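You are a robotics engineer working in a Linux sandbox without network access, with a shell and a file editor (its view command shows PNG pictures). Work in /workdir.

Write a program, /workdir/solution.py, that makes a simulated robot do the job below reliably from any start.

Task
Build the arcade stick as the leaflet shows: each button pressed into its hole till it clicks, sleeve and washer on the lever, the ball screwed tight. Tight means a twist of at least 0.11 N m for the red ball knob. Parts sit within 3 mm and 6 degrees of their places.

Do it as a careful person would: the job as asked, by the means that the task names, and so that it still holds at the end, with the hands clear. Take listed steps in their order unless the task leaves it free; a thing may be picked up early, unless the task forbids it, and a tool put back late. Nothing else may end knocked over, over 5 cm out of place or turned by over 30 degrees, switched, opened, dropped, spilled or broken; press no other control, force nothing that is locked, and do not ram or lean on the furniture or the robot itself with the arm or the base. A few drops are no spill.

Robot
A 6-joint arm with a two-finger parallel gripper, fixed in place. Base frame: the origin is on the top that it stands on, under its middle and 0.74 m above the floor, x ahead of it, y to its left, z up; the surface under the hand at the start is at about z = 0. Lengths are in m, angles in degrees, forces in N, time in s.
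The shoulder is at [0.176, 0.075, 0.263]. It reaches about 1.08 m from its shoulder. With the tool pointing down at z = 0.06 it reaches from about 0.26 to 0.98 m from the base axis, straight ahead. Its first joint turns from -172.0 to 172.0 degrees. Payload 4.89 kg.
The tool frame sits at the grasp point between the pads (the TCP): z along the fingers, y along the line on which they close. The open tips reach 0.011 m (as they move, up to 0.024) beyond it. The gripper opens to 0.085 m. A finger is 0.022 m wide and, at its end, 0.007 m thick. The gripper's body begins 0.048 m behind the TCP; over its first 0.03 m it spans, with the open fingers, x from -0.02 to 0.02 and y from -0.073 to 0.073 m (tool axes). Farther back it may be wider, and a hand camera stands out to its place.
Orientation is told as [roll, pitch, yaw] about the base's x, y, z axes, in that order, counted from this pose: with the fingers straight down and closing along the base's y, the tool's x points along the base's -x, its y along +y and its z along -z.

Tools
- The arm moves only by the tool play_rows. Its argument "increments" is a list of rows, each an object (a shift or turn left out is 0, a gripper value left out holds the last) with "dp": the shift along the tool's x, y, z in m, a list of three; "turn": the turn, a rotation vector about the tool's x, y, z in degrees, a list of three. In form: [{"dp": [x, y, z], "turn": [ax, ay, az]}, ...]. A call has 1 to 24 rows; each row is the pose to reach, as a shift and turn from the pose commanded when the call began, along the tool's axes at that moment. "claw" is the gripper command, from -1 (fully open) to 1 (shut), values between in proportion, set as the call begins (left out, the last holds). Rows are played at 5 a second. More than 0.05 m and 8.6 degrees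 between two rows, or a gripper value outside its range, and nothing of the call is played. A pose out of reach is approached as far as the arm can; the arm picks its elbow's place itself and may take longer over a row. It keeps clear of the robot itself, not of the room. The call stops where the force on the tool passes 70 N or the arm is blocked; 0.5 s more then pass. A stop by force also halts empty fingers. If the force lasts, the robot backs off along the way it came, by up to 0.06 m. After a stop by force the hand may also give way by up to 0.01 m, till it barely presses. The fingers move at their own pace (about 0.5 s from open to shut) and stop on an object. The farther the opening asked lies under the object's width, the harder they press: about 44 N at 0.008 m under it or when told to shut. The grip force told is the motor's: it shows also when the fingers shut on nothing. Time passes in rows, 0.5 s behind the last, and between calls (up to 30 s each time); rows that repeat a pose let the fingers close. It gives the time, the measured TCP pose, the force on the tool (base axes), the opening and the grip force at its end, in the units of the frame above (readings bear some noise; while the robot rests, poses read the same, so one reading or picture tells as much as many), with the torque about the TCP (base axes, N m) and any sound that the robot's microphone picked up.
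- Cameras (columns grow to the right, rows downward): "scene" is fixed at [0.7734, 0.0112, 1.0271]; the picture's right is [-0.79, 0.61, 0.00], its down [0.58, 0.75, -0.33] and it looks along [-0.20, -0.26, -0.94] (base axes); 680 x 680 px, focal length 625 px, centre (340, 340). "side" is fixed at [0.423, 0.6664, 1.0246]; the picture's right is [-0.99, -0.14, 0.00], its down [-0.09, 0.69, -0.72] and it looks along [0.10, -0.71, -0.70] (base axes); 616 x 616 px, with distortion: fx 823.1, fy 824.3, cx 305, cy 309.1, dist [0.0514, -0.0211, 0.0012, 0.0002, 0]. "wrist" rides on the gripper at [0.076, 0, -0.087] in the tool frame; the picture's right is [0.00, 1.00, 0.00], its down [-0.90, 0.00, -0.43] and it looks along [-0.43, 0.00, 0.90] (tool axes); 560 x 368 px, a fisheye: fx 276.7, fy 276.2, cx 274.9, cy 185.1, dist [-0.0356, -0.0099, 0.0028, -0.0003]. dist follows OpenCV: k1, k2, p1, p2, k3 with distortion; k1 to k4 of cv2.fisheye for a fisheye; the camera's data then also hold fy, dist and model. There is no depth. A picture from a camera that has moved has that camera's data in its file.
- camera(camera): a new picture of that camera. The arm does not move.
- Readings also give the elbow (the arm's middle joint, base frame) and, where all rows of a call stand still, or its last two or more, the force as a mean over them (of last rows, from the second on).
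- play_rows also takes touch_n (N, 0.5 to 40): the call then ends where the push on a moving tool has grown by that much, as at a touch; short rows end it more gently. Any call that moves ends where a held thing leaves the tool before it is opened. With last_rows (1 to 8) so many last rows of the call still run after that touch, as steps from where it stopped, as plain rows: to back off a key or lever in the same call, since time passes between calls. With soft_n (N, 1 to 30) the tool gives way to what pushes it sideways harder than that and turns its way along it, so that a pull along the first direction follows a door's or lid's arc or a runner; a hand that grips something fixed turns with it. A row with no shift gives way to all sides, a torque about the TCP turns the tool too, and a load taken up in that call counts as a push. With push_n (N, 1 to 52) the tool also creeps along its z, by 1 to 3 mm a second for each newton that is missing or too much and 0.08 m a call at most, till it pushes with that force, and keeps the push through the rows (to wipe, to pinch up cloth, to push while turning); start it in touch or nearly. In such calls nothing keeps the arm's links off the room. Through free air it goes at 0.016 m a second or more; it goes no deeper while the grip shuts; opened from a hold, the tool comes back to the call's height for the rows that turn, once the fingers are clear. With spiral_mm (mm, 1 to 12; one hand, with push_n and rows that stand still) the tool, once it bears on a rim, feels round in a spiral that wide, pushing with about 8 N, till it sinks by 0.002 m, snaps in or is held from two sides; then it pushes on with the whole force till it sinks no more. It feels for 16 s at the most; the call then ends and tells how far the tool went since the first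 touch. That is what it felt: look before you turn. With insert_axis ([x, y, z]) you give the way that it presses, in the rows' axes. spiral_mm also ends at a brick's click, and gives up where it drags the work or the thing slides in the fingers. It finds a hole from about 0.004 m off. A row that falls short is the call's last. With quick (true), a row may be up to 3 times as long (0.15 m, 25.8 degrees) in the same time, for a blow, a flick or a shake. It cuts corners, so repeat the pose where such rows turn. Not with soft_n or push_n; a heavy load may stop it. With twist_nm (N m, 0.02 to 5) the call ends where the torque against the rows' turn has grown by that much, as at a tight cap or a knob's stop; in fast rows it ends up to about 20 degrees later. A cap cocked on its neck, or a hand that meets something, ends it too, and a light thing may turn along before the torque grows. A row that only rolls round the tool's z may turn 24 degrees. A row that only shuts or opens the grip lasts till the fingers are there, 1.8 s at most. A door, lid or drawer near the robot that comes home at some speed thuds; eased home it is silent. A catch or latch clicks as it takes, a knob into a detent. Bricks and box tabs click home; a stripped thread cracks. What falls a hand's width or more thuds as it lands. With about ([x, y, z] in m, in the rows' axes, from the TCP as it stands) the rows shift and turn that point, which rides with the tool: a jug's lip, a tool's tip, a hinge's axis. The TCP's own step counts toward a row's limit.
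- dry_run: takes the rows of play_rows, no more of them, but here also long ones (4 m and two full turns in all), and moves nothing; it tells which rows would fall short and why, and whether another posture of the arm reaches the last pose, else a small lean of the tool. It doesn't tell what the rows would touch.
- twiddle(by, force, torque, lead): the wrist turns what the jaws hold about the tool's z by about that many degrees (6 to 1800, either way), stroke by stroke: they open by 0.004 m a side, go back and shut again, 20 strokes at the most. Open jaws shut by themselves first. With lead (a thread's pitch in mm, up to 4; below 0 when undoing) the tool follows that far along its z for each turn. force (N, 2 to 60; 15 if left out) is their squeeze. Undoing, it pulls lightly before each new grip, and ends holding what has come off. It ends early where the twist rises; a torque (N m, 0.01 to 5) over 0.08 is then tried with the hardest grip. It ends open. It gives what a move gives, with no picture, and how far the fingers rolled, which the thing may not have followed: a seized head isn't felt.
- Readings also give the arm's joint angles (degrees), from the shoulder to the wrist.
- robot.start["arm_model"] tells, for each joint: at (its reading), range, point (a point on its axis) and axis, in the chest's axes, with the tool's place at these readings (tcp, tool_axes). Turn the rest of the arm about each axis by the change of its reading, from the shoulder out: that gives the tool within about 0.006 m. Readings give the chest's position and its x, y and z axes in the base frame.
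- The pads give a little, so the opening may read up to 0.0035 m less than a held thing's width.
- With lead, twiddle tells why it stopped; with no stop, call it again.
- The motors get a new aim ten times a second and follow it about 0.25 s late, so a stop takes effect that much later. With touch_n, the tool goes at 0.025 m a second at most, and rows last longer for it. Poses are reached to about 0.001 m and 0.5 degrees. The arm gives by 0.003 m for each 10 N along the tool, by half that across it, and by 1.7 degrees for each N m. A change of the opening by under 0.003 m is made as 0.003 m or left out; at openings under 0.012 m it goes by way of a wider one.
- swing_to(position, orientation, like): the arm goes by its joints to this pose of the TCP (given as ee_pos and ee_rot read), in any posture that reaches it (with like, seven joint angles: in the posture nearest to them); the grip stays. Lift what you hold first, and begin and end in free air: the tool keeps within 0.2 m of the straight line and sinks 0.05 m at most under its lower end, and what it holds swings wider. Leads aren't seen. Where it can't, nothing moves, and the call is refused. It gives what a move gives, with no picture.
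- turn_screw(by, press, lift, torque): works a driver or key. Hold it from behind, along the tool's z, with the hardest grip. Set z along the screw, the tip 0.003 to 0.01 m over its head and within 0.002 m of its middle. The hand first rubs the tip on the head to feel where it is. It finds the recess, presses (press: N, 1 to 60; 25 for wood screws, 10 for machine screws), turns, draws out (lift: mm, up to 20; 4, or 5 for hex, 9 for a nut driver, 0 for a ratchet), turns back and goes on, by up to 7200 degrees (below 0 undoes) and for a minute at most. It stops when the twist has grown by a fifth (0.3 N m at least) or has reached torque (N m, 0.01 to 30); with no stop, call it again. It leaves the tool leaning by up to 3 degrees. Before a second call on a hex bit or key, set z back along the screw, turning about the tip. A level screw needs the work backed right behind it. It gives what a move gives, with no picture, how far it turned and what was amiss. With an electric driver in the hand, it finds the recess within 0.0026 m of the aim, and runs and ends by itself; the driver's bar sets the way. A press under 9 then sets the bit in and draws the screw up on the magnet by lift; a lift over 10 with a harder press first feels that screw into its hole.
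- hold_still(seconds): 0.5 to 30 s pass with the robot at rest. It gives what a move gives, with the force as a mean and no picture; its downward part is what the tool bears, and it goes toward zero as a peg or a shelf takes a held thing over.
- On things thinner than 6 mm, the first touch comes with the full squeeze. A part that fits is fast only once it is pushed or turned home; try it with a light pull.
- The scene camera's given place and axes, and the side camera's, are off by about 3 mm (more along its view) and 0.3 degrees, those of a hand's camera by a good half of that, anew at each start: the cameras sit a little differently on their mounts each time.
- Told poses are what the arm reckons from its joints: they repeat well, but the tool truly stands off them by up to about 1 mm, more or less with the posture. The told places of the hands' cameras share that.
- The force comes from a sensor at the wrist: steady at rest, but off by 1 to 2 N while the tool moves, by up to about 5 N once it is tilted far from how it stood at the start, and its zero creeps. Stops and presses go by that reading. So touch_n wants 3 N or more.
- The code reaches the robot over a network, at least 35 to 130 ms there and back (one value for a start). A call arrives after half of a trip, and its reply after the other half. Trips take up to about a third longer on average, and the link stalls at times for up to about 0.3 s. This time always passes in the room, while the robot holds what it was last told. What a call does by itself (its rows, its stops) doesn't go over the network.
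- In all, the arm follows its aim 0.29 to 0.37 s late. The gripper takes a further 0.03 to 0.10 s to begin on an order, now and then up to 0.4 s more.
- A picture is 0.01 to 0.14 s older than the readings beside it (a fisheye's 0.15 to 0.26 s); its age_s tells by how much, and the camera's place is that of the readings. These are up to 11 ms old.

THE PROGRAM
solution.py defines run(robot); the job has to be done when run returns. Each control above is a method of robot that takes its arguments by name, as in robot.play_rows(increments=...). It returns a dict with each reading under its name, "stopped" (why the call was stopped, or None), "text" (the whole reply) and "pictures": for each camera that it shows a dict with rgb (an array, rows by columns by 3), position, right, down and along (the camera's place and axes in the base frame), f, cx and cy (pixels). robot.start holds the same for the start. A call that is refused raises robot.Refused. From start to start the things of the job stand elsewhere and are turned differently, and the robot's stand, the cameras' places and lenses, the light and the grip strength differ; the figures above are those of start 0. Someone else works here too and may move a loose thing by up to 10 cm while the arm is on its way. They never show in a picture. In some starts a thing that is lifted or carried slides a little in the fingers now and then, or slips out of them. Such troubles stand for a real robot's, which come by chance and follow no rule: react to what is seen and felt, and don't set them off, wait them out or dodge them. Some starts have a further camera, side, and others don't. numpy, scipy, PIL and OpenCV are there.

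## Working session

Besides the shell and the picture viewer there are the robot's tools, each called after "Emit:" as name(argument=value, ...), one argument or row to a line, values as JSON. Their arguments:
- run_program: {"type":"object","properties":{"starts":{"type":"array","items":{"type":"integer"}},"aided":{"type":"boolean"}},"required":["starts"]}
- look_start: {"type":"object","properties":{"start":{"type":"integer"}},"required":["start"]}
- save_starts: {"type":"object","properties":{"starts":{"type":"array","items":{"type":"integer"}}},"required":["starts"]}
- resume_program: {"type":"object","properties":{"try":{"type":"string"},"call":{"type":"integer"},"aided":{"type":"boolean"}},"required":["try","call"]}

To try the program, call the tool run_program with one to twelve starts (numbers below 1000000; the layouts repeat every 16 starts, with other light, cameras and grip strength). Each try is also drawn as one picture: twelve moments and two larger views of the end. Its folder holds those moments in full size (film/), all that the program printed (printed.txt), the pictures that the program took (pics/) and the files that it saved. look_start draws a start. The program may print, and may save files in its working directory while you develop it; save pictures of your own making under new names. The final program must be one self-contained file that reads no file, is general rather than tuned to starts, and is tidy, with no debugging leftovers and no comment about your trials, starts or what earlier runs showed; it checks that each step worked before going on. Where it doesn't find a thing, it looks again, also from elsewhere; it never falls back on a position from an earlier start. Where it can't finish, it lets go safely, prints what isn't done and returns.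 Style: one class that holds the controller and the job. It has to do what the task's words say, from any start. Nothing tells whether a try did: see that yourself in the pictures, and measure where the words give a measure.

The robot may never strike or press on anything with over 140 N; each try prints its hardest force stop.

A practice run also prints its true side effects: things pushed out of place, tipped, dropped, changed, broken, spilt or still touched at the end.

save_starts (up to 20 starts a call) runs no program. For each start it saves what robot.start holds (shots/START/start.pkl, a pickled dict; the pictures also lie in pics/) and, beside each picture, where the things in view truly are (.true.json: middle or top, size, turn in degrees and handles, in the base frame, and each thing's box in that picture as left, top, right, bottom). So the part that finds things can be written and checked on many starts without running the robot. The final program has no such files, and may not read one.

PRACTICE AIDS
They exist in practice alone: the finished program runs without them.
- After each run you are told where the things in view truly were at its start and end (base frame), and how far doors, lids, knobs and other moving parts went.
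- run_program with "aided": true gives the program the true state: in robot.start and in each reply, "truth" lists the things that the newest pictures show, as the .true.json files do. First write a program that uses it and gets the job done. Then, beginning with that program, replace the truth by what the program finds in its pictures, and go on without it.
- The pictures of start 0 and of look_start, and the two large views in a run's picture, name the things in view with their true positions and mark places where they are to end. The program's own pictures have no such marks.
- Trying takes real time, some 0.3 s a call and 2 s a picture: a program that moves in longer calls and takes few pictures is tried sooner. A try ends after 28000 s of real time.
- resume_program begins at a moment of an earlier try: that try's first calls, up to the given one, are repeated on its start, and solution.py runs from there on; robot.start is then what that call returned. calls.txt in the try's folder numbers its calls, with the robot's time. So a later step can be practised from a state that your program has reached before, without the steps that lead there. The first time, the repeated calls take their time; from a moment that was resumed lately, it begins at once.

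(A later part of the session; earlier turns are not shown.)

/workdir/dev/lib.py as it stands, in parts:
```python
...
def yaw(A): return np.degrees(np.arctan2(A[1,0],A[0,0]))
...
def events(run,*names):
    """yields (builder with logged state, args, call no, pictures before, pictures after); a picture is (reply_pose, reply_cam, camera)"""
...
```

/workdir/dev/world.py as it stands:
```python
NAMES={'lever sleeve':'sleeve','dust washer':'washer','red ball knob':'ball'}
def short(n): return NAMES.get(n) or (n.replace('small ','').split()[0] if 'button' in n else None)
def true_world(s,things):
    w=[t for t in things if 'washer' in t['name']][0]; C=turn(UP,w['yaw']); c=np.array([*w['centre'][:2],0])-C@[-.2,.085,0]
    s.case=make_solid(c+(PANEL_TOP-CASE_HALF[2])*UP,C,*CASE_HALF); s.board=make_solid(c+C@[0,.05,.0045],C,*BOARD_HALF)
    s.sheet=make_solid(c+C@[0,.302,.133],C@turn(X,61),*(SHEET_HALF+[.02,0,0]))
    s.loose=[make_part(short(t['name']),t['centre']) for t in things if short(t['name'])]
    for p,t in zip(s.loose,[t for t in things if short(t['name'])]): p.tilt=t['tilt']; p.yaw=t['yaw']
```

```bash
cd /workdir; cat src/d_see.py
```

```text
    # ------------------------------------------------------------ seeing

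    def boxes(self):
        return [solid for solid in self.fixtures()[1:] if len(solid.half) == 3]

    def view(self, camera="wrist"):
        """A new picture, in which the robot itself counts as not seen."""
        picture = self.robot.camera(camera=camera)["pictures"][camera]
        links = arm_chain(self.joints[None])[2][0]
        middles = [SHOULDER, SHOULDER / 2, *links[:13 if camera == "wrist" else None]]
        bodies = [corners(middle - 0.055, middle + 0.055) for middle in middles]
        if camera == "wrist":
            view, hand = make_view(picture, self.lens_error), hand_bodies(self.gap)
        else:
            view, hand = make_view(picture), [corners([-0.06, -0.075, -0.2], [0.1, 0.075, 0.02])]
            view.origin += self.scene_error
        view.boxes = self.boxes()
        return hidden(view, bodies + [self.position + body @ self.axes.T for body in hand])

    def take_stock(self, views, middle, half):
        """Brings the list of loose parts up to date within a rectangle, where the views show it."""
        ranges = [np.arange(-size - 12 * CELL, size + 12 * CELL, CELL) for size in half]
        cells = middle + np.stack(np.meshgrid(*ranges, [0]), axis=-1)[:, :, 0] @ self.board.axes.T
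        cells[..., 2] = self.floor(cells)
        points, on_panel, looks = cells + 13 * MM * UP, cells[..., 2] == PANEL_TOP, []
        for view in views:
            view = hidden(view, [np.vstack(piece_points(part)[-2:]) for part in self.mounted()])
            view.boxes = self.boxes()
            pixels, sights = project(view, points), unit(view.origin - points)
            clear = sample(view.clear, pixels) * in_sight(view, points - 3 * MM * sights / sights[..., 2:])
            sharpness = view.focal[0] * MM / np.linalg.norm(view.origin - points, axis=-1)
            looks.append((view, pixels, ndimage.minimum_filter(clear, 3) * (sharpness * sights[..., 2]) ** 2))
        coverage = sum(weight for _, _, weight in looks)
        seen = np.pad(ndimage.uniform_filter((coverage > 0.1).astype(float), 7)[12:-12, 12:-12] > 0.6, 12)
        seen &= solid_distance(self.boxes()[-1], cells) > 5 * MM
        seen &= np.linalg.norm(cells - self.on_case(LEVER), axis=-1) > 12 * MM
        self.loose = [part for part in self.loose if not
                      seen.flat[np.argmin(np.linalg.norm(cells[..., :2] - part.centre[:2], axis=-1))]]
        for name, shape in SHAPES.items():
            missing = len(self.missing(name))
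            if not missing or KIN[name] != name:
                continue
            zones = [(False, ~on_panel), (True, on_panel)] if name == "white" else [(False, 1)]
            colours = sum(weight * zone * sample(colour_map(view, name, panel), pixels)
                          for view, pixels, weight in looks for panel, zone in zones)
            scores = blob_scores(colours / np.maximum(coverage, 0.05), shape)
            peaks = seen & (scores > 0.2) & (scores == ndimage.maximum_filter(scores, 15))
            found = [make_part(name, cell + shape.half * UP, score=score)
                     for cell, score in zip(cells[peaks], scores[peaks])]
            found = [part for part in found if all(apart(part, other) > 0.024 for other in self.loose)]
            self.loose += sorted(found, key=lambda part: -part.score)[:missing + 2]

    def recognise(self, views, name, near):
        """The pose in which a part fits the views best near a place."""
        shape, colours, fits = SHAPES[name], colour_map(views[0], name, self.floor(near) == PANEL_TOP), []
        floors = set(self.floor(near + circle(8 * MM, 6)))
        if shape is WASHER:
            floors.add(PEG_SEAT)
        elif PANEL_TOP in floors and shape.seat < 0:
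            floors.add(PANEL_TOP + shape.seat - shape.half + MM)
        freedoms = np.diag([3 * MM, 3 * MM, MM] + [0.05 * (shape is not BALL)] * 3)
        for floor, (rank, tilt) in itertools.product(floors, enumerate(shape.tilts)):
            axes = turn(UP, np.arange(0, 360, 15 if tilt else 360)) @ turn(X, tilt) @ UP
            centre = [*near[:2], floor + rest_height(shape, axes[0])]
            guesses = [slide_match(views[0], make_part(name, centre, axis), colours, 13 * MM) for axis in axes]
            for guess in sorted(guesses, key=lambda part: -part.score)[:4 if rank == 1 else 2]:
                fit = fit_part(views, guess, freedoms, (4, 3, 2))
                if not tilt and shape is not BALL and abs(fit.centre[2] - centre[2]) < 2.5 * MM and is_upright(fit):
                    fit = make_part(name, [*fit.centre[:2], centre[2]], UP, fit.score)
                fits.append((fit.score - 0.04 * (rank > 0) - 0.08 * (rank > 1), fit))
        return max(fits, key=lambda pair: pair[0])[1]

    def find_surroundings(self, views):
        """Finds the board and the leaflet near the case; gives how clearly the leaflet showed."""
        middle, axes = self.case.centre * [1, 1, 0], self.case.axes
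        board = make_solid(middle + axes @ [0, BOARD_BEHIND, BOARD_HALF[2]], axes, *BOARD_HALF)
        sheet = make_solid(middle + axes @ [0, SHEET_BEHIND, 0.132], axes @ turn(X, SHEET_LEAN), *SHEET_HALF)
        self.board, _ = search_flat(views, board, [rectangle(BOARD_HALF, 3 * MM)], greenness, 0.12, 17)
        self.sheet, score = search_flat(views, sheet, SHEET_DRAWINGS, paleness, 0.12, 17)
        if score < 0.45:
            self.sheet = sheet
        return score

    def find_work(self):
        """Finds the case and what is round it, and calibrates both cameras on the case."""
        polygons = case_polygons(range(len(HOLES)))
        for swing in (0, 35, -70, 105):
            if swing:
                (position,), (axes,), _ = arm_chain(self.raised(self.joints, 0.42)[None])
                self.line(position, axes)
                self.travel(SHOULDER + turn(UP, swing) @ (position - SHOULDER), turn(UP, swing) @ axes)
            scene = self.view("scene")
            sight = scene.axes[:, 2]
            middle = scene.origin + sight * (PANEL_TOP - CASE_HALF[2] - scene.origin[2]) / sight[2]
            rough, score = search_flat([scene], make_solid(middle, np.eye(3), *CASE_HALF), polygons,
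                                       paleness, 0.3, 180)
            self.case = rough
            if score + 0.3 * self.find_surroundings([scene]) > 0.92:
                break
            self.case = None
        else:
            raise RuntimeError("the case is not in sight")
        views, sights = [], []
        for _ in range(3):
            sights.append(self.face(self.on_case(0 * X), 0.22, 62, sights))
            views.append(self.view())
        case, score = search_flat(views, rough, polygons, paleness, 0.12, 33)
        if score < 0.6:
            raise RuntimeError("the case is not where it seemed to be")
        self.case, _, error = fit_case(views, case, range(len(HOLES)))
        self.lens_error += error
        if apart(self.case, rough) < 0.025:
            self.scene_error += self.case.centre - rough.centre
            scene.origin += self.case.centre - rough.centre
        self.survey(SURVEYS[0], [scene] + [corrected(view, error) for view in views])

    def survey(self, places, views=()):
        """Looks over the table with the fixed camera, and with the hand's from above some places."""
        views = list(views) or [self.view("scene")]
        for x, y in places:
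            try:
                self.face(self.board.centre + self.board.axes @ [x, y, 0.01], 0.3, 85)
                views.append(self.view())
            except RuntimeError as trouble:
                print(f"One look is left out: {trouble}.")
        if places:
            views.append(self.view("scene"))
            self.find_surroundings(views)
        self.take_stock(views, self.board.centre - 0.05 * self.board.axes[:, 1], (0.62, 0.4))

    def track_case(self, view, place):
        """Measures the case anew in a view of a place on it; gives how far that place has moved."""
        holes, before = range(self.done, len(HOLES)), self.on_case(place)
        parts = [np.vstack(piece_points(part)[-2:]) for part in self.mounted()]
        view = hidden(view, parts + (piece_points(self.held()) if self.load else []))
        fits = [fit_case([view], self.case, holes, place)]
        if fits[0][1] < 0.8:
            moved, _ = search_flat([view, self.view("scene")], self.case, case_polygons(holes), paleness, 0.12, 41)
            fits.append(fit_case([view], moved, holes, place))
        case, score, _ = max(fits, key=lambda fit: fit[1])
        if score < 0.55:
            raise RuntimeError("the case is not in sight")
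        self.case = case
        return np.linalg.norm(self.on_case(place) - before)

    def track_load(self, view):
        """Measures how the load sits between the fingers; gives how far it has slid."""
        part, (x, y, z) = self.held(), self.axes.T
        if abs(self.gap - 2 * part.shape.radius) > 4 * MM:
            raise RuntimeError("it has slipped out of the fingers")
        swing = np.r_[np.cross(y, -part.shape.hold * part.axis), y]
        motions = np.array([np.r_[x, 0 * x], np.r_[y, 0 * y], np.r_[z, 0 * z], swing])
        fit = fit_part([view], part, motions[:2] * 0.1 * MM)
        starts = [(0, 0, 0, 0)]
        if fit.score < 0.7:
            starts = itertools.product((-3 * MM, 0, 3 * MM), (0,), (0, 4 * MM), (-0.2, 0, 0.2))
        sizes = np.array([[3 * MM], [0.1 * MM], [3 * MM * (part.shape is not SLEEVE)], [0.1]])
        slid = max((fit_part([view], displaced(part, start @ motions), motions * sizes, (5, 4, 3, 2))
                    for start in starts), key=lambda other: other.score - 15 * np.linalg.norm(other.centre - part.centre))
        if slid.score > fit.score + 0.08 + 15 * np.linalg.norm(slid.centre - part.centre):
            fit = slid
        if fit.score < 0.12:
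            raise RuntimeError("it does not sit well in the fingers")
        self.hold(fit)
        return np.linalg.norm(fit.centre - part.centre)

    def inspect(self, guess):
        """Looks closely at a sighting from two sides; gives the part that is there, if any."""
        sights = [self.face(guess.centre, 0.19)]
        views = [self.view()]
        self.loose = [part for part in self.loose if part is not guess]
        self.take_stock(views, guess.centre, (0.12, 0.12))
        near = [part for part in self.loose if part.name == KIN[guess.name] and apart(part, guess) < 0.024]
        if not near and guess.name in HUES:
            return None
        guess = min(near or [guess], key=lambda part: apart(part, guess))
        sights.append(self.face(guess.centre, 0.17, 52, sights))
        views.append(self.view())
        self.loose = [part for part in self.loose if part is not guess]
        part = max((self.recognise(views, name, guess.centre) for name in set(self.missing(guess.name))),
                   key=lambda fit: fit.score)
        if part.score < 0.45:
            return None
        part.sights, part.views = sights, views
        self.loose.append(part)
        return part

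    def find_flat(self, ball):
        """Looks round the ball for its flat, where the thread is; says whether it is sure."""
        for _ in range(5):
            ball.sights.append(self.face(ball.centre, 0.15, 45, ball.sights))
            ball.views.append(self.view())
            fit = fit_part(ball.views, ball, np.eye(6)[:3] * 2 * MM)
            if fit.score < 0.55:
                raise RuntimeError("it has moved")
            ball.centre = fit.centre
            axis, clearness = ball_axis(ball.views, ball)
            low = ball.centre[2] - self.floor(ball.centre) < BALL.radius - 1.2 * MM
            if len(ball.views) >= 4 and (clearness > 10 or clearness < 3 and low):
                break
        ball.axis = axis if clearness > 5 else UP
        return clearness > 5 or low

    def locate(self, name):
        """Finds a loose part; looks again, and from elsewhere, if it is not where it was seen."""
        for places in (None, [], *SURVEYS):
            if places is not None:
                self.survey(places)
            tried = []
            for _ in range(5):
                guesses = [part for part in self.loose if KIN[part.name] == KIN[name]
                           and all(apart(part, other) > 0.015 for other in tried)]
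                if not guesses:
                    break
                tried.append(max(guesses, key=lambda part: part.score - 0.5 * apart(part, self.board)
                                 - (part.name not in (name, KIN[name]))))
                try:
                    part = self.inspect(tried[-1])
                except RuntimeError as trouble:
                    print(f"One look is left out: {trouble}.")
                    continue
                if part and part.name == name:
                    return part
        raise RuntimeError("it is nowhere in sight")

    def sight_in_place(self, name, place, heights):
        """Looks for a part at its place, near some heights over its seat; gives the height or None."""
        seat, sights, views = self.on_case(place, SHAPES[name].seat), [], []
        for _ in range(2):
            sights.append(self.face(seat + 0.01 * UP, 0.17, 52, sights))
            views.append(self.view())
        self.track_case(views[-1], place)
        seat = self.on_case(place, SHAPES[name].seat)
        fit = max((fit_part(views, make_part(name, seat + height * UP), np.eye(6)[:3] * 2 * MM, (4, 3, 2))
                   for height in heights), key=lambda part: part.score)
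        offset, colour = fit.centre - seat, np.mean([colour_share(view, fit) for view in views])
        print("      in place", fit.score, colour, offset)
        return offset[2] if fit.score > 0.24 and colour > 0.3 and np.linalg.norm(offset[:2]) < 3 * MM else None
```

```bash
cd /workdir; cat src/e_job.py; cat dev/proxy.py dev/hooks.py dev/lib.py
```

```text
    # ------------------------------------------------------------ handling the parts

    def pick(self, part):
        """Takes a located part and lifts it clear."""
        grasp = self.plan_grasp(part)
        back = -grasp.axes[:, 2]
        self.travel(grasp.position + 0.036 * back, grasp.axes, grasp.gap)
        seen = fit_part([self.view()], part, np.eye(6)[:2] * 2 * MM, (4, 3, 2))
        if seen.score < 0.35:
            raise RuntimeError("it has moved")
        position = grasp.position + seen.centre - part.centre
        self.line(position + 0.022 * back, speed=0.05)
        self.settle(position + 0.022 * back, grasp.axes, 0.6 * MM)
        self.line(self.aim - 0.022 * back, speed=0.02, touch_n=6)
        if (self.position - position) @ back > 3 * MM:
            raise RuntimeError("the fingers met something")
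        self.set_gap(2 * part.shape.radius - 6 * MM)
        if abs(self.gap - 2 * part.shape.radius) > 2.5 * MM:
            self.set_gap(grasp.gap)
            raise RuntimeError("the fingers did not get it")
        seen.centre -= grasp.axes[:, 1] * ((seen.centre - self.position) @ grasp.axes[:, 1])
        self.hold(make_part(part.name, seen.centre, grasp.end * part.axis))
        self.loose = [other for other in self.loose if other is not part]
        lifted = [self.aim + share * 0.015 * UP for share in (0.2, 0.5, 1)]
        lifted += [lifted[-1] + share * 0.026 * back for share in (0.5, 1, 1)]
        stopped = self.play([(point, self.aim_axes) for point in lifted])
        if stopped:
            raise RuntimeError(stopped)
        self.track_load(self.view())

    def let_go(self, gap):
        self.set_gap(gap)
        self.load = None
        self.line(self.aim - 0.03 * self.aim_axes[:, 2], speed=0.06)

    def free_spots(self):
        """Roomy places on the board where the hand can point straight down, with a cost each."""
        grid = np.array(list(itertools.product(np.linspace(-0.285, 0.285, 39), np.linspace(-0.12, 0.12, 17))))
        spots = self.board.centre + np.c_[grid, np.full(len(grid), BOARD_HALF[2])] @ self.board.axes.T
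        solids = [solid for solid in self.obstacles()[1:] if solid is not self.board]
        room = np.min([solid_distance(solid, spots + 0.02 * UP) for solid in solids], axis=0)
        reach = np.linalg.norm((spots - SHOULDER)[:, :2], axis=1)
        costs = (1500 * np.maximum(0, 0.07 - room) + 600 * np.maximum(0, np.abs(reach - 0.58) - 0.16)
                 + 40 * np.linalg.norm(spots - self.position, axis=1))
        chosen = []
        for index in np.argsort(costs):
            if room[index] > 0.03 and all(np.linalg.norm(spots[index] - spot) > 0.04 for spot, _ in chosen):
                chosen.append((spots[index], costs[index]))
        return chosen[:8]

    def set_down(self):
        """Puts the load on a free spot of the board, as upright as the grasp allows."""
        shape, gap = self.load.shape, self.gap + 10 * MM
        tilts = (0, 45, 85, 125) if shape is BALL else shape.tilts[:2]

        def plan(spots):
            return self.plan_release([(spot + rest_height(shape, turn(X, tilt) @ UP) * UP, tilt, cost + 4 * tilt)
                                      for spot, cost in spots for tilt in tilts], gap)

        for _ in range(3):
            position, axes = plan(self.free_spots())
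            self.travel(position + 0.04 * UP, axes)
            view, spot = self.view(), np.r_[self.held().centre[:2], BOARD_TOP]
            self.track_load(view)
            self.take_stock([hidden(view, piece_points(self.held()))], spot, (0.07, 0.07))
            if all(apart(part, self.held()) > 0.045 for part in self.loose):
                break
        position, axes = plan([(spot, 0)])
        self.travel(position + 0.025 * UP, axes)
        if not self.line(position + 4 * MM * UP, speed=0.025, touch_n=6):
            self.line(position - 0.5 * MM * UP, speed=0.006, touch_n=4)
        self.loose.append(self.held())
        self.loose[-1].score = 2.0
        self.let_go(gap)

    def fetch(self, name):
        """Ends with the part held from its top, setting it down for a better grasp as often as needed."""
        for handling in range(5):
            part = self.locate(name)
            sure = part.shape is not BALL or self.find_flat(part) or handling > 0
            self.pick(part)
            if sure and angle_between(self.load.axis, -UP) < 10 and is_upright(part):
                return
            self.set_down()
        raise RuntimeError("it will not stand upright")

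    def insert(self, place):
        """Leads the load into its hole or onto the lever, as deep as it goes or the hand can follow."""
        shape, gap = self.load.shape, self.gap + 5 * MM
        deepest = shape.entry - 5 * MM if shape is BALL else shape.seat + 1.5 * MM
        heights = np.arange(deepest, shape.entry - 4.9 * MM, 1.5 * MM)

        def plan():
            position, axes = self.plan_release([(self.on_case(place, height), 0, 3000 * height)
                                                for height in heights], gap)
            depth = PANEL_TOP + shape.entry - (position + axes @ self.load.centre)[2]
            return position + depth * UP, axes, depth

        for _ in range(6):
            entry, axes, depth = plan()
            self.travel(entry + 0.03 * UP, axes)
            view = self.view()
            self.track_load(view)
            self.track_case(view, place)
            entry, axes, depth = plan()
            if np.linalg.norm((entry - self.position)[:2]) > 6 * MM or angle_between(axes[:, 0], self.axes[:, 0]) > 20:
                continue
            self.line(entry + 5 * MM * UP, axes, speed=0.04)
            self.settle(entry + 5 * MM * UP, axes)
            start = self.aim - 5 * MM * UP
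            if not self.line(start - 4 * MM * UP, speed=0.008, touch_n=4):
                self.line(start - depth * UP, speed=0.012, touch_n=5)
            if entry[2] - self.position[2] > 2 * MM:
                return
            self.line(entry + 0.012 * UP, speed=0.04)
        raise RuntimeError("it does not go in")

    # ------------------------------------------------------------ the job

    def straight(self):
        """The tool's axes, turned so that it points straight down."""
        return frame_along(-self.axes[:, 2]).T @ self.axes

    def press_button(self, name, place):
        """Presses on the button in its hole with shut fingers, harder and harder till it clicks."""
        axes, top = self.straight(), self.on_case(place, SHAPES[name].seat + SHAPES[name].half + tip_reach(0))
        self.travel(top + 0.018 * UP, axes)
        self.set_gap(0)
        self.line(top + 4 * MM * UP, speed=0.025, touch_n=8)
        unloaded, self.sounds = self.force[2], ""
        for depth in np.arange(1, 24, 2.5) * MM:
            stopped = self.line(top - depth * UP, speed=0.008)
            if stopped or "snap" in self.sounds or self.force[2] - unloaded > HARDEST_PRESS - 6:
                break
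        proud = self.position[2] - top[2]
        self.line(top + 0.02 * UP, speed=0.05)
        if "snap" not in self.sounds or proud > 2 * MM:
            raise RuntimeError("it did not click")

    def twist(self):
        self.rest()
        return self.moment[2]

    def screw_ball(self, height):
        """Screws the ball down, stroke by stroke, from a height over its seat till it is tight."""
        wide, narrow, last = 2 * BALL.radius + 11 * MM, 2 * BALL.radius - 7 * MM, JOINT_HIGH[5] - 12

        def grip_point():
            return self.on_case(LEVER, BALL.seat + max(height, 0) + tip_reach(2 * BALL.radius) - BALL.depth)

        if self.load:
            pivot, sweep = self.held().centre, min(last - self.joints[5], 280)
            self.play([(pivot + turn(UP, -angle) @ (self.aim - pivot) - THREAD_PITCH * angle / 360 * UP,
                        turn(UP, -angle) @ self.aim_axes) for angle in np.arange(0, sweep, 8)])
            height -= THREAD_PITCH * sweep / 360
            self.load = None
        else:
            self.travel(grip_point() + 0.04 * UP, self.straight(), wide)
            self.line(grip_point(), speed=0.025, touch_n=6)
        for _ in range(THREAD_TURNS + 6):
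            self.set_gap(wide)
            self.roll_to(-last, 22)
            self.settle(grip_point(), self.straight())
            unloaded = self.twist()
            self.set_gap(narrow)
            if abs(self.gap - 2 * BALL.radius) > 3 * MM:
                raise RuntimeError("it is not on the lever")
            stopped = None
            while not stopped and self.joints[5] < last - 5:
                before = self.joints[5]
                stopped = self.roll_to(last, 18 if height > 1.2 * THREAD_PITCH else 6, THREAD_PITCH, twist_nm=0.15)
                height -= THREAD_PITCH * (self.joints[5] - before) / 360
            for nudge in range(9 if stopped else 0):
                if self.twist() - unloaded > TIGHT:
                    self.let_go(wide)
                    return
                if nudge == 4:
                    self.set_gap(0)
                self.roll_to(min(self.joints[5] + 3, last + 10), 2)
        self.let_go(wide)
        raise RuntimeError("it does not get tight")

    def mount(self, name, place, again):
        """One attempt at one step. A later attempt first looks at how far the last one got."""
        shape = SHAPES[name]
        heights = np.arange(0, 6.1 * MM if shape is BALL else shape.entry - shape.seat - 5 * MM, 3 * MM)
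        height = self.sight_in_place(name, place, heights) if again else None
        if height is None:
            self.fetch(name)
            self.insert(place)
            height = THREAD_TURNS * THREAD_PITCH
            if shape is not BALL:
                self.let_go(self.gap + 5 * MM)
        if shape is BALL:
            self.screw_ball(height)
        if shape.seat < 0:
            self.press_button(name, place)
            return
        height = self.sight_in_place(name, place, heights)
        if height is None or height > 2 * MM:
            raise RuntimeError("it is not home")

    def recover(self):
        """Backs away after a failed attempt, and puts down what the hand still holds."""
        self.rest()
        self.aim, self.aim_axes = self.position, self.axes
        if self.position[2] < 0.16:
            self.line(self.aim - 0.03 * self.axes[:, 2] + 0.01 * UP, speed=0.04)
        if self.load and self.gap > 2 * self.load.shape.radius - 4 * MM:
            self.set_down()
        self.load = None

    def persist(self, task, action, attempts):
        """Tries an action till it works; says whether it did."""
        for attempt in range(attempts):
            try:
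                if attempt:
                    self.recover()
                action(attempt > 0)
                return True
            except (RuntimeError, self.robot.Refused) as trouble:
                print(f"{task}: {trouble}.")
        return False

    def build(self):
        if self.persist("Finding the kit", lambda again: self.find_work(), 3):
            for name, place in STEPS[self.done:]:
                if not self.persist(f"Step {self.done + 1} ({name})", lambda again: self.mount(name, place, again), 7):
                    break
                self.done += 1
        self.persist("Letting go", lambda again: self.recover(), 2)
        (position,), (axes,), _ = arm_chain(self.raised(self.joints, 0.25)[None])
        self.line(position, axes)
        left = [name for name, _ in STEPS[self.done:]]
        print("Not done: " + ", ".join(left) + "." if left else "The arcade stick is built.")


def run(robot):
    ArcadeBuilder(robot).build()
import pickle, time
class Proxy:
    """Development only: logs every call."""
    def __init__(s,robot):
        s.r=robot; s.start=robot.start; s.Refused=robot.Refused; s.f=open('log.pkl','wb'); s.n=0; s.t=0; s.put('start',{},robot.start)
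    def put(s,name,k,a):
        b=dict(a); b['pictures']={c:{**p,'rgb':None} for c,p in a.get('pictures',{}).items()}
        pickle.dump((name,k,b),s.f); s.f.flush()
    def note(s,**k): pickle.dump(('note',k,{}),s.f); s.f.flush()
    def __getattr__(s,name):
        def f(**k):
            a=getattr(s.r,name)(**k); s.n+=1; s.t=a.get('time_s',s.t); s.put(name,k,a); return a
        return f

# ---- development logging
import traceback,sys
np.set_printoptions(suppress=True,linewidth=200,precision=4)
def _brief(x):
    if isinstance(x,Record) and hasattr(x,'shape'): return f"<{x.name} {(x.centre*1e3).round(1)} t{angle_between(x.axis,UP):.0f} s{x.score:.2f}>"
    if isinstance(x,Record): return '.'
    if isinstance(x,(float,np.floating)): return f'{x:.4f}'
    if isinstance(x,(list,tuple)): return '['+','.join(_brief(y) for y in x[:14])+']'
    return str(x)[:60]
def _wrap(name,extra=None):
    f=getattr(ArcadeBuilder,name)
    def g(s,*a,**k):
        n=s.robot.n
        s.robot.note(enter=name,n=n,args=[_light(x) for x in a],state=_state(s))
        try: r=f(s,*a,**k)
        except Exception as e:
            print(f'  #{n}-{s.robot.n} {name}({",".join(map(_brief,a))}) !! {e}'); raise
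        print(f'  #{n}-{s.robot.n} {name}({",".join(map(_brief,a[:1]))}) -> {_brief(r)} {extra(s) if extra else ""}')
        return r
    setattr(ArcadeBuilder,name,g)
def _light(x):
    if isinstance(x,Record): return None if hasattr(x,'rgb') else Record(**{k:v for k,v in vars(x).items() if k not in('views','shape')})
    if isinstance(x,list): return [_light(y) for y in x]
    return None if callable(x) else x
def _state(s): return {k:_light(v) for k,v in vars(s).items() if k!='robot'}
def _load(s): return f'load {(s.load.centre*1e3).round(1)} {np.degrees(np.arctan2(s.load.axis[0],-s.load.axis[2])):.0f} gap {s.gap}' if s.load else ''
for _n,_e in dict(find_work=lambda s:(s.lens_error*1e3).round(1),survey=lambda s:_brief(s.loose),inspect=None,find_flat=None,pick=_load,track_load=_load,track_case=None,set_down=None,
    insert=lambda s:(_brief(s.held()) if s.load else '',s.force),press_button=None,screw_ball=None,sight_in_place=None,twist=None,recover=None,mount=lambda s:f'==== t={s.robot.t:.0f}').items():
    if hasattr(ArcadeBuilder,_n): _wrap(_n,_e)
def run(robot):
    p=Proxy(robot); s=ArcadeBuilder(p); t0=time.time(); OUT=sys.stdout; sys.stdout=open('trace.txt','w',buffering=1)
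    if RESUME:
        def heavy(x):
            if isinstance(x,list): return [heavy(y) for y in x]
            if isinstance(x,Record) and hasattr(x,'name'): x.shape=SHAPES[x.name]
            return x
        st=pickle.loads(bytes.fromhex(RESUME))
        for k in st:
            if k not in('position','axes','joints','gap'): setattr(s,k,heavy(st[k]))
        ArcadeBuilder.find_work=lambda s:None
    try: s.build()
    except Exception: traceback.print_exc(file=__import__('sys').stdout)
    sys.stdout=OUT; print(*[l.strip() for l in open('trace.txt') if l[0]!=' '][-12:],sep='\n'); print(f'done {s.done} calls {p.n} robot {p.t:.0f}s real {time.time()-t0:.0f}s cpu {time.process_time():.0f}s')
from data import *
import json,time,sys
for f in ('../src/a_head.py','../src/b_vision.py','world.py'): exec(compile(open(f).read(),f,'exec'))
np.set_printoptions(suppress=True,linewidth=200)
def yaw(A): return np.degrees(np.arctan2(A[1,0],A[0,0]))
def start(n):
    d=pickle.load(open(f'../shots/{n}/start.pkl','rb')); th={}
    for c in d['pictures']:
        for t in json.load(open(f'../shots/{n}/pics/000_{c}.true.json'))['things']: th[(t['name'],tuple(t['centre']))]=t
    d['truth']=list(th.values()); return d
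def pose(a): return np.array(a['ee_pos']),Rotation.from_euler('xyz',a['ee_rot'],degrees=True).as_matrix()@DOWN
def wview(s,err=np.zeros(6)):
    p,R=pose(s['reply']); return hidden(make_view(s['pic'],err),[p+b@R.T for b in hand_bodies(s['reply']['finger_gap'])])
def sview(d):
    p,R=pose(d); L=arm_chain(np.delete(d['joint angles'],2)[None])[2][0]
    cube=corners([-.05]*3,[.05]*3)
    return hidden(make_view(d['pictures']['scene']),[l+cube for l in L]+[p+corners([-.06,-.075,-.2],[.1,.075,.02])@R.T])
def diff(a,b): return np.r_[((a.centre-b.centre)@b.axes*1e3)[:2],(yaw(a.axes)-yaw(b.axes)+180)%360-180].round(1)
errs=pickle.load(open('../tmp/errs.pkl','rb'))
def cropgrid(v,p,half,n):
    z=unit(p-v.origin); x=unit(np.cross(v.axes[:,1],z)); y=np.cross(z,x); a=np.linspace(-half,half,n)
    return p+a[None,:,None]*x+a[:,None,None]*y,x,y,z
def crop(v,p,half=.03,n=72,parts=(),img=None):
    g,x,y,z=cropgrid(v,p,half,n); im=sample(v.rgb if img is None else img,project(v,g)).copy()
    for q in parts:
        P=outline(v,q)[0]-v.origin; P=P/(P@z)[:,None]*np.linalg.norm(p-v.origin)
        for a,b in zip(P@x,P@y):
            i,j=int(round((b/half+1)/2*(n-1))),int(round((a/half+1)/2*(n-1)))
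            if 0<=i<n and 0<=j<n: im[i,j]=(255,255,255) if q.name not in('white','sleeve') else (255,0,0)
    return im
exec(compile(open('../src/c_motion.py').read()+open('../src/d_see.py').read()+open('../src/e_job.py').read(),'cd','exec'))
def builder(n):
    d=start(n); s=ArcadeBuilder(Record(start=d)); w=Record(); true_world(w,d['truth']); s.case,s.board=w.case,w.board; v=sview(d)
    c,q=search_flat([v],w.case,case_polygons(range(10)),paleness,.03,0); v.origin+=w.case.centre-c.centre
    l=make_solid([*(s.case.centre+s.case.axes@[0,.306,0])[:2],.132],s.case.axes@turn(X,61),*SHEET_HALF)
    s.sheet,ql=search_flat([v],l,SHEET_DRAWINGS,paleness,.05,9)
    return s,w,v
def report(s,w):
    o=[]; used=set()
    for p in w.loose:
        m=[q for q in s.loose if q.name==KIN.get(p.name,p.name) and apart(p,q)<.016]
        if m: used.add(id(m[0])); o.append('%s%.0f/%.2f'%(p.name[:2],apart(p,m[0])*1e3,m[0].score)) if (p.name in('sleeve','white','washer') or m[0].score<.25 or apart(p,m[0])>.007) else 0
        else: o.append('MISS-'+p.name)
    return ' '.join(o+['FALSE-%s%.2f%s'%(q.name,q.score,((q.centre-s.case.centre)@s.case.axes)[:2].round(2)) for q in s.loose if id(q) not in used])
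def anyview(pic,reply,cam,err=np.zeros(6)):
    s=ArcadeBuilder(Record(start=reply,camera=lambda camera:{'pictures':{camera:pic}})); s.lens_error=err; return s.view(cam)
def wview(s,err=np.zeros(6)): return anyview(s['pic'],s['reply'],'wrist',err)
def sview(d): return anyview(d['pictures']['scene'],d,'scene')
def heavy(x):
    if isinstance(x,list): return [heavy(y) for y in x]
    if isinstance(x,Record) and hasattr(x,'name'): x.shape=SHAPES[x.name]
    return x
def events(run,*names):
    """yields (builder with logged state, args, call no, pictures before, pictures after); a picture is (reply_pose, reply_cam, camera)"""
    C=calls('../runs/'+run); P=[]; E=[]
    for n,k,a in C:
        if 'ee_pos' in a: last=a
        if n=='camera': P.append((last,a,k['camera']))
        if n=='note' and k['enter'] in names: E.append((k,len(P)))
    for k,i in E:
        s=ArcadeBuilder(Record(start=C[0][2]))
        for key,v in k['state'].items(): setattr(s,key,heavy(v))
        s.event=k['enter']
        yield s,heavy(k['args']),k['n'],P[:i],P[i:]
def pview(s,p):
    v=anyview(p[1]['pictures'][p[2]],p[0],p[2],s.lens_error); v.boxes=s.boxes()
    if p[2]=='scene': v.origin+=s.scene_error
    return v
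def tpart(p,name,near):
    T=[t for t in p[1].get('truth',[]) if short(t['name'])==name]
    return min(T,key=lambda t:np.linalg.norm(t['centre']-near)) if T else None
def label(im,t): im=np.ascontiguousarray(im); cv2.putText(im,t,(2,11),0,.4,(255,255,0),1); return im
```

```bash
cd /workdir; sed -n 76,98p src/b_vision.py; cat dev/data.py dev/world.py; ls runs/012_start4; cat runs/012_start4/trace.txt | cut -c1-260
```

```text
              corners([-0.008, pad, tip - 0.04], [0.008, pad + 0.014, tip - 0.013]),
              corners([-0.02, pad - 0.001, -0.08], [0.02, pad + 0.04, tip - 0.038])]
    palm = corners([-0.02, -0.07, -0.08], [0.02, 0.07, tip - 0.058])
    return finger + [body * [1, -1, 1] for body in finger] + [palm]


def over_surroundings(channel):
    """How far a channel lies over its median in a wide window."""
    low, scale = channel.min(), 255 / (np.ptp(channel) + 1e-6)
    return channel - low - cv2.medianBlur(((channel - low) * scale + 0.5).astype(np.uint8), 121) / scale


def colour_map(view, name, on_panel=False):
    """How well each pixel fits the colour of a part, from 0 to 1."""
    hue, saturation, value = cv2.split(cv2.cvtColor(np.minimum(view.rgb / 255, 1), cv2.COLOR_RGB2HSV))
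    if name in HUES:
        middle, width, least = HUES[name]
        off = np.abs((hue - middle + 180) % 360 - 180)
        return (np.clip((width - off) / 5 + 0.5, 0, 1) * np.clip((saturation - least) / 0.12 + 0.5, 0, 1)
                * np.clip(value / 0.06 - 1, 0, 1))
    blue = view.tone[..., 2] - view.tone[..., 0]
    if name == "washer":
        cue = -over_surroundings(view.tone[..., 1]) / 0.2
import pickle,glob,cv2,numpy as np
def calls(run):
    """list of (name,args,reply) with rgb restored"""
    out=[]; f=open(f'{run}/log.pkl','rb'); files={c:sorted(glob.glob(f'{run}/pics/*_{c}.png'),key=lambda n:int(n.split('/')[-1].split('_')[0])) for c in('scene','wrist','side')}
    while True:
        try: n,k,a=pickle.load(f)
        except EOFError: return out
        for c,p in a.get('pictures',{}).items():
            p['file']=files[c].pop(0); p['rgb']=cv2.imread(p['file'])[:,:,::-1].copy()
        out.append((n,k,a))
def shots(run):
    o=[]
    for n,k,a in calls(run):
        if n=='note': note=k
        if 'ee_pos' in a: last=a
        if n=='camera': o.append(dict(note,pic=a['pictures'][k['camera']],reply=last))
    return o
def grid(ims,cols,f='/workdir/tmp/a.png'):
    h=max(i.shape[0] for i in ims); w=max(i.shape[1] for i in ims)
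    out=np.zeros((h*-(-len(ims)//cols),w*cols,3),np.uint8)
    for k,i in enumerate(ims): out[k//cols*h:k//cols*h+i.shape[0],k%cols*w:k%cols*w+i.shape[1]]=np.clip(i if i.ndim==3 else i[...,None],0,255)
    cv2.imwrite(f,out[:,:,::-1])
NAMES={'lever sleeve':'sleeve','dust washer':'washer','red ball knob':'ball'}
def short(n): return NAMES.get(n) or (n.replace('small ','').split()[0] if 'button' in n else None)
def true_world(s,things):
    w=[t for t in things if 'washer' in t['name']][0]; C=turn(UP,w['yaw']); c=np.array([*w['centre'][:2],0])-C@[-.2,.085,0]
    s.case=make_solid(c+(PANEL_TOP-CASE_HALF[2])*UP,C,*CASE_HALF); s.board=make_solid(c+C@[0,.05,.0045],C,*BOARD_HALF)
    s.sheet=make_solid(c+C@[0,.302,.133],C@turn(X,61),*(SHEET_HALF+[.02,0,0]))
    s.loose=[make_part(short(t['name']),t['centre']) for t in things if short(t['name'])]
    for p,t in zip(s.loose,[t for t in things if short(t['name'])]): p.tilt=t['tilt']; p.yaw=t['yaw']
calls.txt
film
film.png
log.pkl
pics
printed.txt
solution.py
trace.txt
  #10-21 survey([[-0.2500,0.0700],[-0.2500,-0.2000],[0.2500,-0.2000],[0.2500,0.0700],[0,0.1000]]) -> None [<red [ 272.7 -321.3   25. ] t0 s0.89>,<red [ 425.  -409.2   16. ] t0 s0.88>,<red [ 283.9 -803.8   25. ] t0 s0.82>,<blue [ 353.  -241.5   16. ] t0 s0.92>,
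  #0-21 find_work() -> None [-0.4  0.1  1.2 -0.8 -3.4  7.7]
  #21-25 inspect(<white [  90.  -398.3   16. ] t0 s0.73>) -> <white [  96.2 -401.    25. ] t0 s0.85> 
  #33-33 track_load(.) -> 0.0001 load [-0.1 -0.1 24.7] -0 gap 0.0271
  #25-33 pick(<white [  96.2 -401.    25. ] t0 s0.85>) -> None load [-0.1 -0.1 24.7] -0 gap 0.0271
  #33-33 insert([0.05 0.07 0.  ]) !! there is no room for the hand
  #21-33 mount(white,[0.05 0.07 0.  ],False) !! there is no room for the hand
Step 1 (white): there is no room for the hand.
  #37-37 track_load(.) -> 0.0001 load [ 0.1 -0.2 24.7] -0 gap 0.0271
  #35-42 set_down() -> None 
  #33-42 recover() -> None 
  #47-47 track_case(.) -> 0.0008 
      in place 0.17131899490629743 0.15720502 [-0.0018  0.0015  0.0011]
  #42-47 sight_in_place(white) -> None 
  #47-52 inspect(<white [ 125.  -419.1   24.9] t0 s2.00>) -> <white [ 124.9 -418.7   25. ] t0 s0.88> 
  #59-59 track_load(.) -> 0.0006 load [ 0.8 -0.  24.5] 1 gap 0.0271
  #52-59 pick(<white [ 124.9 -418.7   25. ] t0 s0.88>) -> None load [ 0.8 -0.  24.5] 1 gap 0.0271
  #59-59 insert([0.05 0.07 0.  ]) !! there is no room for the hand
  #42-59 mount(white,[0.05 0.07 0.  ],True) !! there is no room for the hand
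Step 1 (white): there is no room for the hand.
  #63-63 track_load(.) -> 0.0001 load [ 0.8 -0.1 24.5] 1 gap 0.0271
  #61-68 set_down() -> None 
  #59-68 recover() -> None 
  #73-73 track_case(.) -> 0.0003 
      in place 0.17809221888900303 0.13747981 [-0.0017  0.002   0.0013]
  #68-73 sight_in_place(white) -> None 
  #73-78 inspect(<white [ 139.6 -419.4   25.2] t0 s2.00>) -> <white [ 139.1 -418.7   25. ] t0 s0.76> 
  #85-85 track_load(.) -> 0.0001 load [ 0.6  0.2 25.1] -0 gap 0.0276
  #78-85 pick(<white [ 139.1 -418.7   25. ] t0 s0.76>) -> None load [ 0.6  0.2 25.1] -0 gap 0.0276
  #85-85 insert([0.05 0.07 0.  ]) !! there is no room for the hand
  #68-85 mount(white,[0.05 0.07 0.  ],True) !! there is no room for the hand
Step 1 (white): there is no room for the hand.
  #89-89 track_load(.) -> 0.0001 load [ 0.5  0.3 25.1] -0 gap 0.0276
  #87-94 set_down() -> None 
  #85-94 recover() -> None 
  #98-98 track_case(.) -> 0.0007 
      in place 0.15602538871046892 0.0010481424 [ 0.0009 -0.0021 -0.0003]
  #94-98 sight_in_place(white) -> None 
  #98-103 inspect(<white [ 124.7 -418.8   24.8] t0 s2.00>) -> <white [ 124.2 -418.3   25. ] t0 s0.79> 
  #112-112 track_load(.) -> 0.0001 load [-0.1  0.1 24.4] -0 gap 0.0276
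  #103-112 pick(<white [ 124.2 -418.3   25. ] t0 s0.79>) -> None load [-0.1  0.1 24.4] -0 gap 0.0276
  #112-112 insert([0.05 0.07 0.  ]) !! there is no room for the hand
  #94-112 mount(white,[0.05 0.07 0.  ],True) !! there is no room for the hand
Step 1 (white): there is no room for the hand.
  #116-116 track_load(.) -> 0.0000 load [-0.2  0.1 24.4] 0 gap 0.0276
  #114-121 set_down() -> None 
  #112-121 recover() -> None 
  #126-126 track_case(.) -> 0.0003 
      in place 0.22438377486945948 0.07375825 [ 0.0008  0.0014 -0.0015]
  #121-126 sight_in_place(white) -> None 
  #126-131 inspect(<white [ 124.9 -417.7   24.9] t0 s2.00>) -> <white [ 124.9 -417.9   25. ] t0 s0.77> 
  #140-140 track_load(.) -> 0.0001 load [ 0.5 -0.  24.9] -0 gap 0.0271
  #131-140 pick(<white [ 124.9 -417.9   25. ] t0 s0.77>) -> None load [ 0.5 -0.  24.9] -0 gap 0.0271
  #140-140 insert([0.05 0.07 0.  ]) !! there is no room for the hand
  #121-140 mount(white,[0.05 0.07 0.  ],True) !! there is no room for the hand
Step 1 (white): there is no room for the hand.
  #144-144 track_load(.) -> 0.0001 load [ 0.4 -0.1 24.9] -0 gap 0.0271
  #142-149 set_down() -> None 
  #140-149 recover() -> None 
  #154-154 track_case(.) -> 0.0004 
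      in place 0.1995051299399457 0.16402091 [-0.0024 -0.0007  0.0001]
  #149-154 sight_in_place(white) -> None 
  #154-159 inspect(<white [ 124.4 -418.9   24.8] t0 s2.00>) -> <white [ 124.6 -418.8   25. ] t0 s0.78> 
  #166-166 track_load(.) -> 0.0001 load [ 0.5 -0.1 24.6] -0 gap 0.0271
  #159-166 pick(<white [ 124.6 -418.8   25. ] t0 s0.78>) -> None load [ 0.5 -0.1 24.6] -0 gap 0.0271
  #166-166 insert([0.05 0.07 0.  ]) !! there is no room for the hand
  #149-166 mount(white,[0.05 0.07 0.  ],True) !! there is no room for the hand
Step 1 (white): there is no room for the hand.
  #170-170 track_load(.) -> 0.0005 load [ 1.  -0.2 24.7] 2 gap 0.0271
  #168-175 set_down() -> None 
  #166-175 recover() -> None 
  #180-180 track_case(.) -> 0.0007 
      in place 0.17830595563084511 0.13235734 [-0.0025 -0.0006  0.0004]
  #175-180 sight_in_place(white) -> None 
  #180-185 inspect(<white [ 125.4 -419.1   25.1] t0 s2.00>) -> <white [ 125.8 -418.7   25. ] t0 s0.75> 
  #194-194 track_load(.) -> 0.0007 load [ 0.6 -0.2 25.1] 2 gap 0.0271
  #185-194 pick(<white [ 125.8 -418.7   25. ] t0 s0.75>) -> None load [ 0.6 -0.2 25.1] 2 gap 0.0271
  #194-194 insert([0.05 0.07 0.  ]) !! there is no room for the hand
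  #175-194 mount(white,[0.05 0.07 0.  ],True) !! there is no room for the hand
Step 1 (white): there is no room for the hand.
  #198-198 track_load(.) -> 0.0012 load [ 1.1 -0.2 24. ] 3 gap 0.0271
  #196-203 set_down() -> None 
  #194-203 recover() -> None 
Not done: white, orange, red, blue, yellow, green, yellow, green, red, blue, sleeve, washer, ball.
```

```bash
cd /workdir; tail -50 runs/012_start7/trace.txt | cut -c1-240; echo; grep -n -B3 -A3 blocked runs/012_start9/trace.txt | cut -c1-240
```

```text
  #430-430 pick(<sleeve [ 794.6 -421.6    7. ] t91 s0.73>) !! it cannot be grasped where it is
  #425-430 mount(sleeve,[-0.088 -0.005  0.   ],False) !! it cannot be grasped where it is
Step 11 (sleeve): it cannot be grasped where it is.
  #430-432 recover() -> None 
  #436-436 track_case(.) -> 0.0008 
      in place 0.19380836724442385 0.058132265 [-0.0015 -0.0002  0.0049]
  #432-436 sight_in_place(sleeve) -> None 
  #436-440 inspect(<sleeve [ 794.6 -421.6    7. ] t91 s0.73>) -> <sleeve [ 794.3 -421.8    7.4] t91 s0.77> 
  #447-447 track_load(.) -> 0.0005 load [ 1.3 -0.  21.8] 81 gap 0.0143
  #440-447 pick(<sleeve [ 794.3 -421.8    7.4] t91 s0.77>) -> None load [ 1.3 -0.  21.8] 81 gap 0.0143
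  #449-449 track_load(.) -> 0.0002 load [ 1.4 -0.  21.8] 81 gap 0.0143
  #447-454 set_down() -> None 
  #454-458 inspect(<sleeve [ 659.9 -374.4   17.7] t90 s2.00>) -> <sleeve [ 659.8 -375.8   16.3] t89 s0.80> 
  #466-466 track_load(.) -> 0.0004 load [-1.2  0.  23.1] -67 gap 0.0143
  #458-466 pick(<sleeve [ 659.8 -375.8   16.3] t89 s0.80>) -> None load [-1.2  0.  23.1] -67 gap 0.0143
  #468-468 track_load(.) -> 0.0000 load [-1.2  0.  23.1] -67 gap 0.0143
  #466-473 set_down() -> None 
  #473-478 inspect(<sleeve [ 569.6 -374.    17.8] t90 s2.00>) -> <sleeve [ 569.6 -373.1   15.9] t91 s0.67> 
  #486-486 track_load(.) -> 0.0016 load [ 0.1 -0.1 21.4] -81 gap 0.0141
  #478-486 pick(<sleeve [ 569.6 -373.1   15.9] t91 s0.67>) -> None load [ 0.1 -0.1 21.4] -81 gap 0.0141
  #488-488 track_load(.) -> 0.0001 load [ 0.  -0.1 21.4] -81 gap 0.0141
  #486-493 set_down() -> None 
  #493-497 inspect(<sleeve [ 554.9 -373.8   18.7] t90 s2.00>) -> <sleeve [ 554.6 -374.    16.3] t93 s0.63> 
  #504-504 track_load(.) -> 0.0000 load [-1.   0.1 22.9] -63 gap 0.0143
  #497-504 pick(<sleeve [ 554.6 -374.    16.3] t93 s0.63>) -> None load [-1.   0.1 22.9] -63 gap 0.0143
  #504-504 set_down() !! there is no room for the hand
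  #432-504 mount(sleeve,[-0.088 -0.005  0.   ],True) !! there is no room for the hand
Step 11 (sleeve): there is no room for the hand.
  #506-506 set_down() !! there is no room for the hand
  #504-506 recover() !! there is no room for the hand
Step 11 (sleeve): there is no room for the hand.
  #508-508 set_down() !! there is no room for the hand
  #506-508 recover() !! there is no room for the hand
Step 11 (sleeve): there is no room for the hand.
  #510-510 set_down() !! there is no room for the hand
  #508-510 recover() !! there is no room for the hand
Step 11 (sleeve): there is no room for the hand.
  #511-511 set_down() !! there is no room for the hand
  #510-511 recover() !! there is no room for the hand
Step 11 (sleeve): there is no room for the hand.
  #512-512 set_down() !! there is no room for the hand
  #511-512 recover() !! there is no room for the hand
Step 11 (sleeve): there is no room for the hand.
  #513-513 set_down() !! there is no room for the hand
  #512-513 recover() !! there is no room for the hand
Letting go: there is no room for the hand.
  #514-514 set_down() !! there is no room for the hand
  #513-514 recover() !! there is no room for the hand
Letting go: there is no room for the hand.
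Not done: sleeve, washer, ball.

10-  #19-52 mount(white) -> None ==== t=79
11-  #52-57 inspect(<orange [ 284.  -190.8   25. ] t0 s0.67>) -> None 
12-  #57-58 survey([]) -> None [<red [ 406.1 -328.6   25. ] t0 s0.81>,<blue [ 424.1 -173.7   25. ] t0 s0.81>,<green [ 246.7 -128.2   16. ] t0 s0.63>,<white [ 338.7 -318.4   80. ] t0 s0.51>,<white [ -96.  -182.2   16. ] t0 s0.43>,<white [ 44
13:One look is left out: stopped in row 6: the arm was blocked (upper arm on something outside); the commanded pose is now the measured one.
14-  #58-69 survey([[-0.2500,0.0700],[-0.2500,-0.2000],[0.2500,-0.2000],[0.2500,0.0700],[0,0.1000]]) -> None [<white [ -96.  -182.2   16. ] t0 s0.43>,<red [ 101. -669.   16.] t0 s0.94>,<red [ 328.8 -878.7   16. ] t0 s0.91>,<red [ 400.6 -328
15-  #69-74 inspect(<orange [ 335.4 -206.1   25. ] t0 s0.79>) -> <orange [ 339.4 -207.8   25. ] t0 s0.87> 
16-  #81-81 track_load(.) -> 0.0016 load [-0.6  0.3 26.5] 1 gap 0.0273
```

```bash
cd /workdir/dev; cat > t17.py <<'E'
from lib import *
for s,a,n,B,A in events('012_start4','insert'):
    print(n, s.case.centre, yaw(s.case.axes), s.sheet.centre, s.board.centre)
    for p in s.loose: print(p.name, ((p.centre-s.case.centre)@s.case.axes*1e3).round(), p.centre[2], round(float(p.score),2))
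    break
E
python3 t17.py; head -16 ../runs/012_start9/trace.txt | cut -c1-700; sed -n 50,72p ../runs/012_start9/calls.txt | cut -c1-200
```

```text
33 [ 0.29318716 -0.59906713  0.0365    ] 89.58669241807638 [-0.01280487 -0.5981098   0.132     ] [ 0.24443846 -0.59870646  0.0045    ]
red [278.  22. -11.] 0.025 0.89
red [ 191. -130.  -20.] 0.016 0.88
red [-205.    8.  -11.] 0.025 0.82
blue [358. -57. -20.] 0.016 0.92
blue [-253.   83.  -11.] 0.025 0.91
yellow [203.  12. -11.] 0.025 0.84
yellow [-352.  -65.  -20.] 0.016 0.76
green [-284. -200.  -20.] 0.016 0.87
green [302. 178. -11.] 0.025 0.86
orange [-270.  145.  -11.] 0.025 0.72
white [-146.  186.  -11.] 0.025 0.44
white [130. -13.  44.] 0.08 0.21
white [62. 82. 44.] 0.08 0.2
washer [-200.   83.  -26.] 0.0102 0.64
  #8-19 survey([[-0.2500,0.0700],[-0.2500,-0.2000],[0.2500,-0.2000],[0.2500,0.0700],[0,0.1000]]) -> None [<red [ 327.1 -878.4   16. ] t0 s0.89>,<red [ 100.2 -672.8   16. ] t0 s0.88>,<red [ 406.1 -328.6   25. ] t0 s0.81>,<blue [ 179.8 -808.    16. ] t0 s0.91>,<blue [ 424.1 -173.7   25. ] t0 s0.81>,<yellow [ 383. -571.   25.] t0 s0.82>,<yellow [  -3.6 -225.    16. ] t0 s0.69>,<green [ 422.6 -691.2   25. ] t0 s0.85>,<green [ 246.7 -128.2   16. ] t0 s0.63>,<orange [ 284.  -190.8   25. ] t0 s0.67>,<white [ 448.2 -488.7   25. ] t0 s0.73>,<white [ 338.7 -318.4   80. ] t0 s0.51>,<white [ -96.  -182.2   16. ] t0 s0.43>,<white [ 443.8 -256.2   25. ] t0 s0.42>]
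  #0-19 find_work() -> None [ 1.1  1.4  0.   2.2 -1.1  1.9]
  #19-24 inspect(<white [ 448.2 -488.7   25. ] t0 s0.73>) -> <white [ 445.8 -489.    25. ] t0 s0.66> 
  #31-31 track_load(.) -> 0.0042 load [-2.9  0.1 28. ] -7 gap 0.0273
  #24-31 pick(<white [ 445.8 -489.    25. ] t0 s0.66>) -> None load [-2.9  0.1 28. ] -7 gap 0.0273
  #33-33 track_load(.) -> 0.0001 load [-3.   0.2 28. ] -7 gap 0.0273
  #33-33 track_case(.) -> 0.0007 
  #31-40 insert([0.05 0.07 0.  ]) -> None ('<white [ 325.9 -499.2   74.7] t0 s0.00>', array([-0.7, -0.1, -0.1]))
  #42-52 press_button(white) -> None 
  #19-52 mount(white) -> None ==== t=79
  #52-57 inspect(<orange [ 284.  -190.8   25. ] t0 s0.67>) -> None 
  #57-58 survey([]) -> None [<red [ 406.1 -328.6   25. ] t0 s0.81>,<blue [ 424.1 -173.7   25. ] t0 s0.81>,<green [ 246.7 -128.2   16. ] t0 s0.63>,<white [ 338.7 -318.4   80. ] t0 s0.51>,<white [ -96.  -182.2   16. ] t0 s0.43>,<white [ 443.8 -256.2   25. ] t0 s0.42>,<red [ 329.6 -880.9   16. ] t0 s0.95>,<red [ 100.2 -672.8   16. ] t0 s0.94>,<blue [ 179.8 -810.5   16. ] t0 s0.93>,<yellow [  -1.1 -230.    16. ] t0 s0.93>,<yellow [ 385.5 -573.6   25. ] t0 s0.78>,<green [ 422.6 -691.2   25. ] t0 s0.92>,<white [ 335.4 -580.9   80. ] t0 s0.26>,<white [ 233.1 -513.1   80. ] t0 s0.22>]
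One look is left out: stopped in row 6: the arm was blocked (upper arm on something outside); the commanded pose is now the measured one.
  #58-69 survey([[-0.2500,0.0700],[-0.2500,-0.2000],[0.2500,-0.2000],[0.2500,0.0700],[0,0.1000]]) -> None [<white [ -96.  -182.2   16. ] t0 s0.43>,<red [ 101. -669.   16.] t0 s0.94>,<red [ 328.8 -878.7   16. ] t0 s0.91>,<red [ 400.6 -328.6   25. ] t0 s0.90>,<blue [ 422.9 -173.5   25. ] t0 s0.86>,<blue [ 181.2 -811.4   16. ] t0 s0.86>,<yellow [ 383.4 -568.6   25. ] t0 s0.85>,<yellow [  -7.  -221.6   16. ] t0 s0.74>,<green [ 421.1 -691.    25. ] t0 s0.91>,<green [ 245.3 -128.8   16. ] t0 s0.32>,<orange [ 335.4 -206.1   25. ] t0 s0.79>,<white [ 443. -261.   25.] t0 s0.53>,<white [ 330.6 -326.2   80. ] t0 s0.47>,<white [ 205.6 -323.8   80. ] t0 s0.36>]
  #69-74 inspect(<orange [ 335.4 -206.1   25. ] t0 s0.79>) -> <orange [ 339.4 -207.8   25. ] t0 s0.87> 
  #81-81 track_load(.) -> 0.0016 load [-0.6  0.3 26.5] 1 gap 0.0273
50 76.3 s play_rows
51 77.5 s play_rows
52 79.0 s play_rows
53 82.3 s play_rows
54 82.4 s camera
55 87.5 s play_rows
56 88.8 s play_rows
57 88.9 s camera
58 89.7 s camera
59 90.5 s camera
60 93.4 s play_rows
61 95.8 s play_rows
62 95.9 s camera
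63 98.8 s play_rows
64 98.9 s camera
65 101.4 s play_rows
66 101.5 s camera
67 104.1 s play_rows
68 104.1 s camera
69 104.2 s camera
70 108.8 s play_rows
71 108.9 s camera
72 114.0 s play_rows
```

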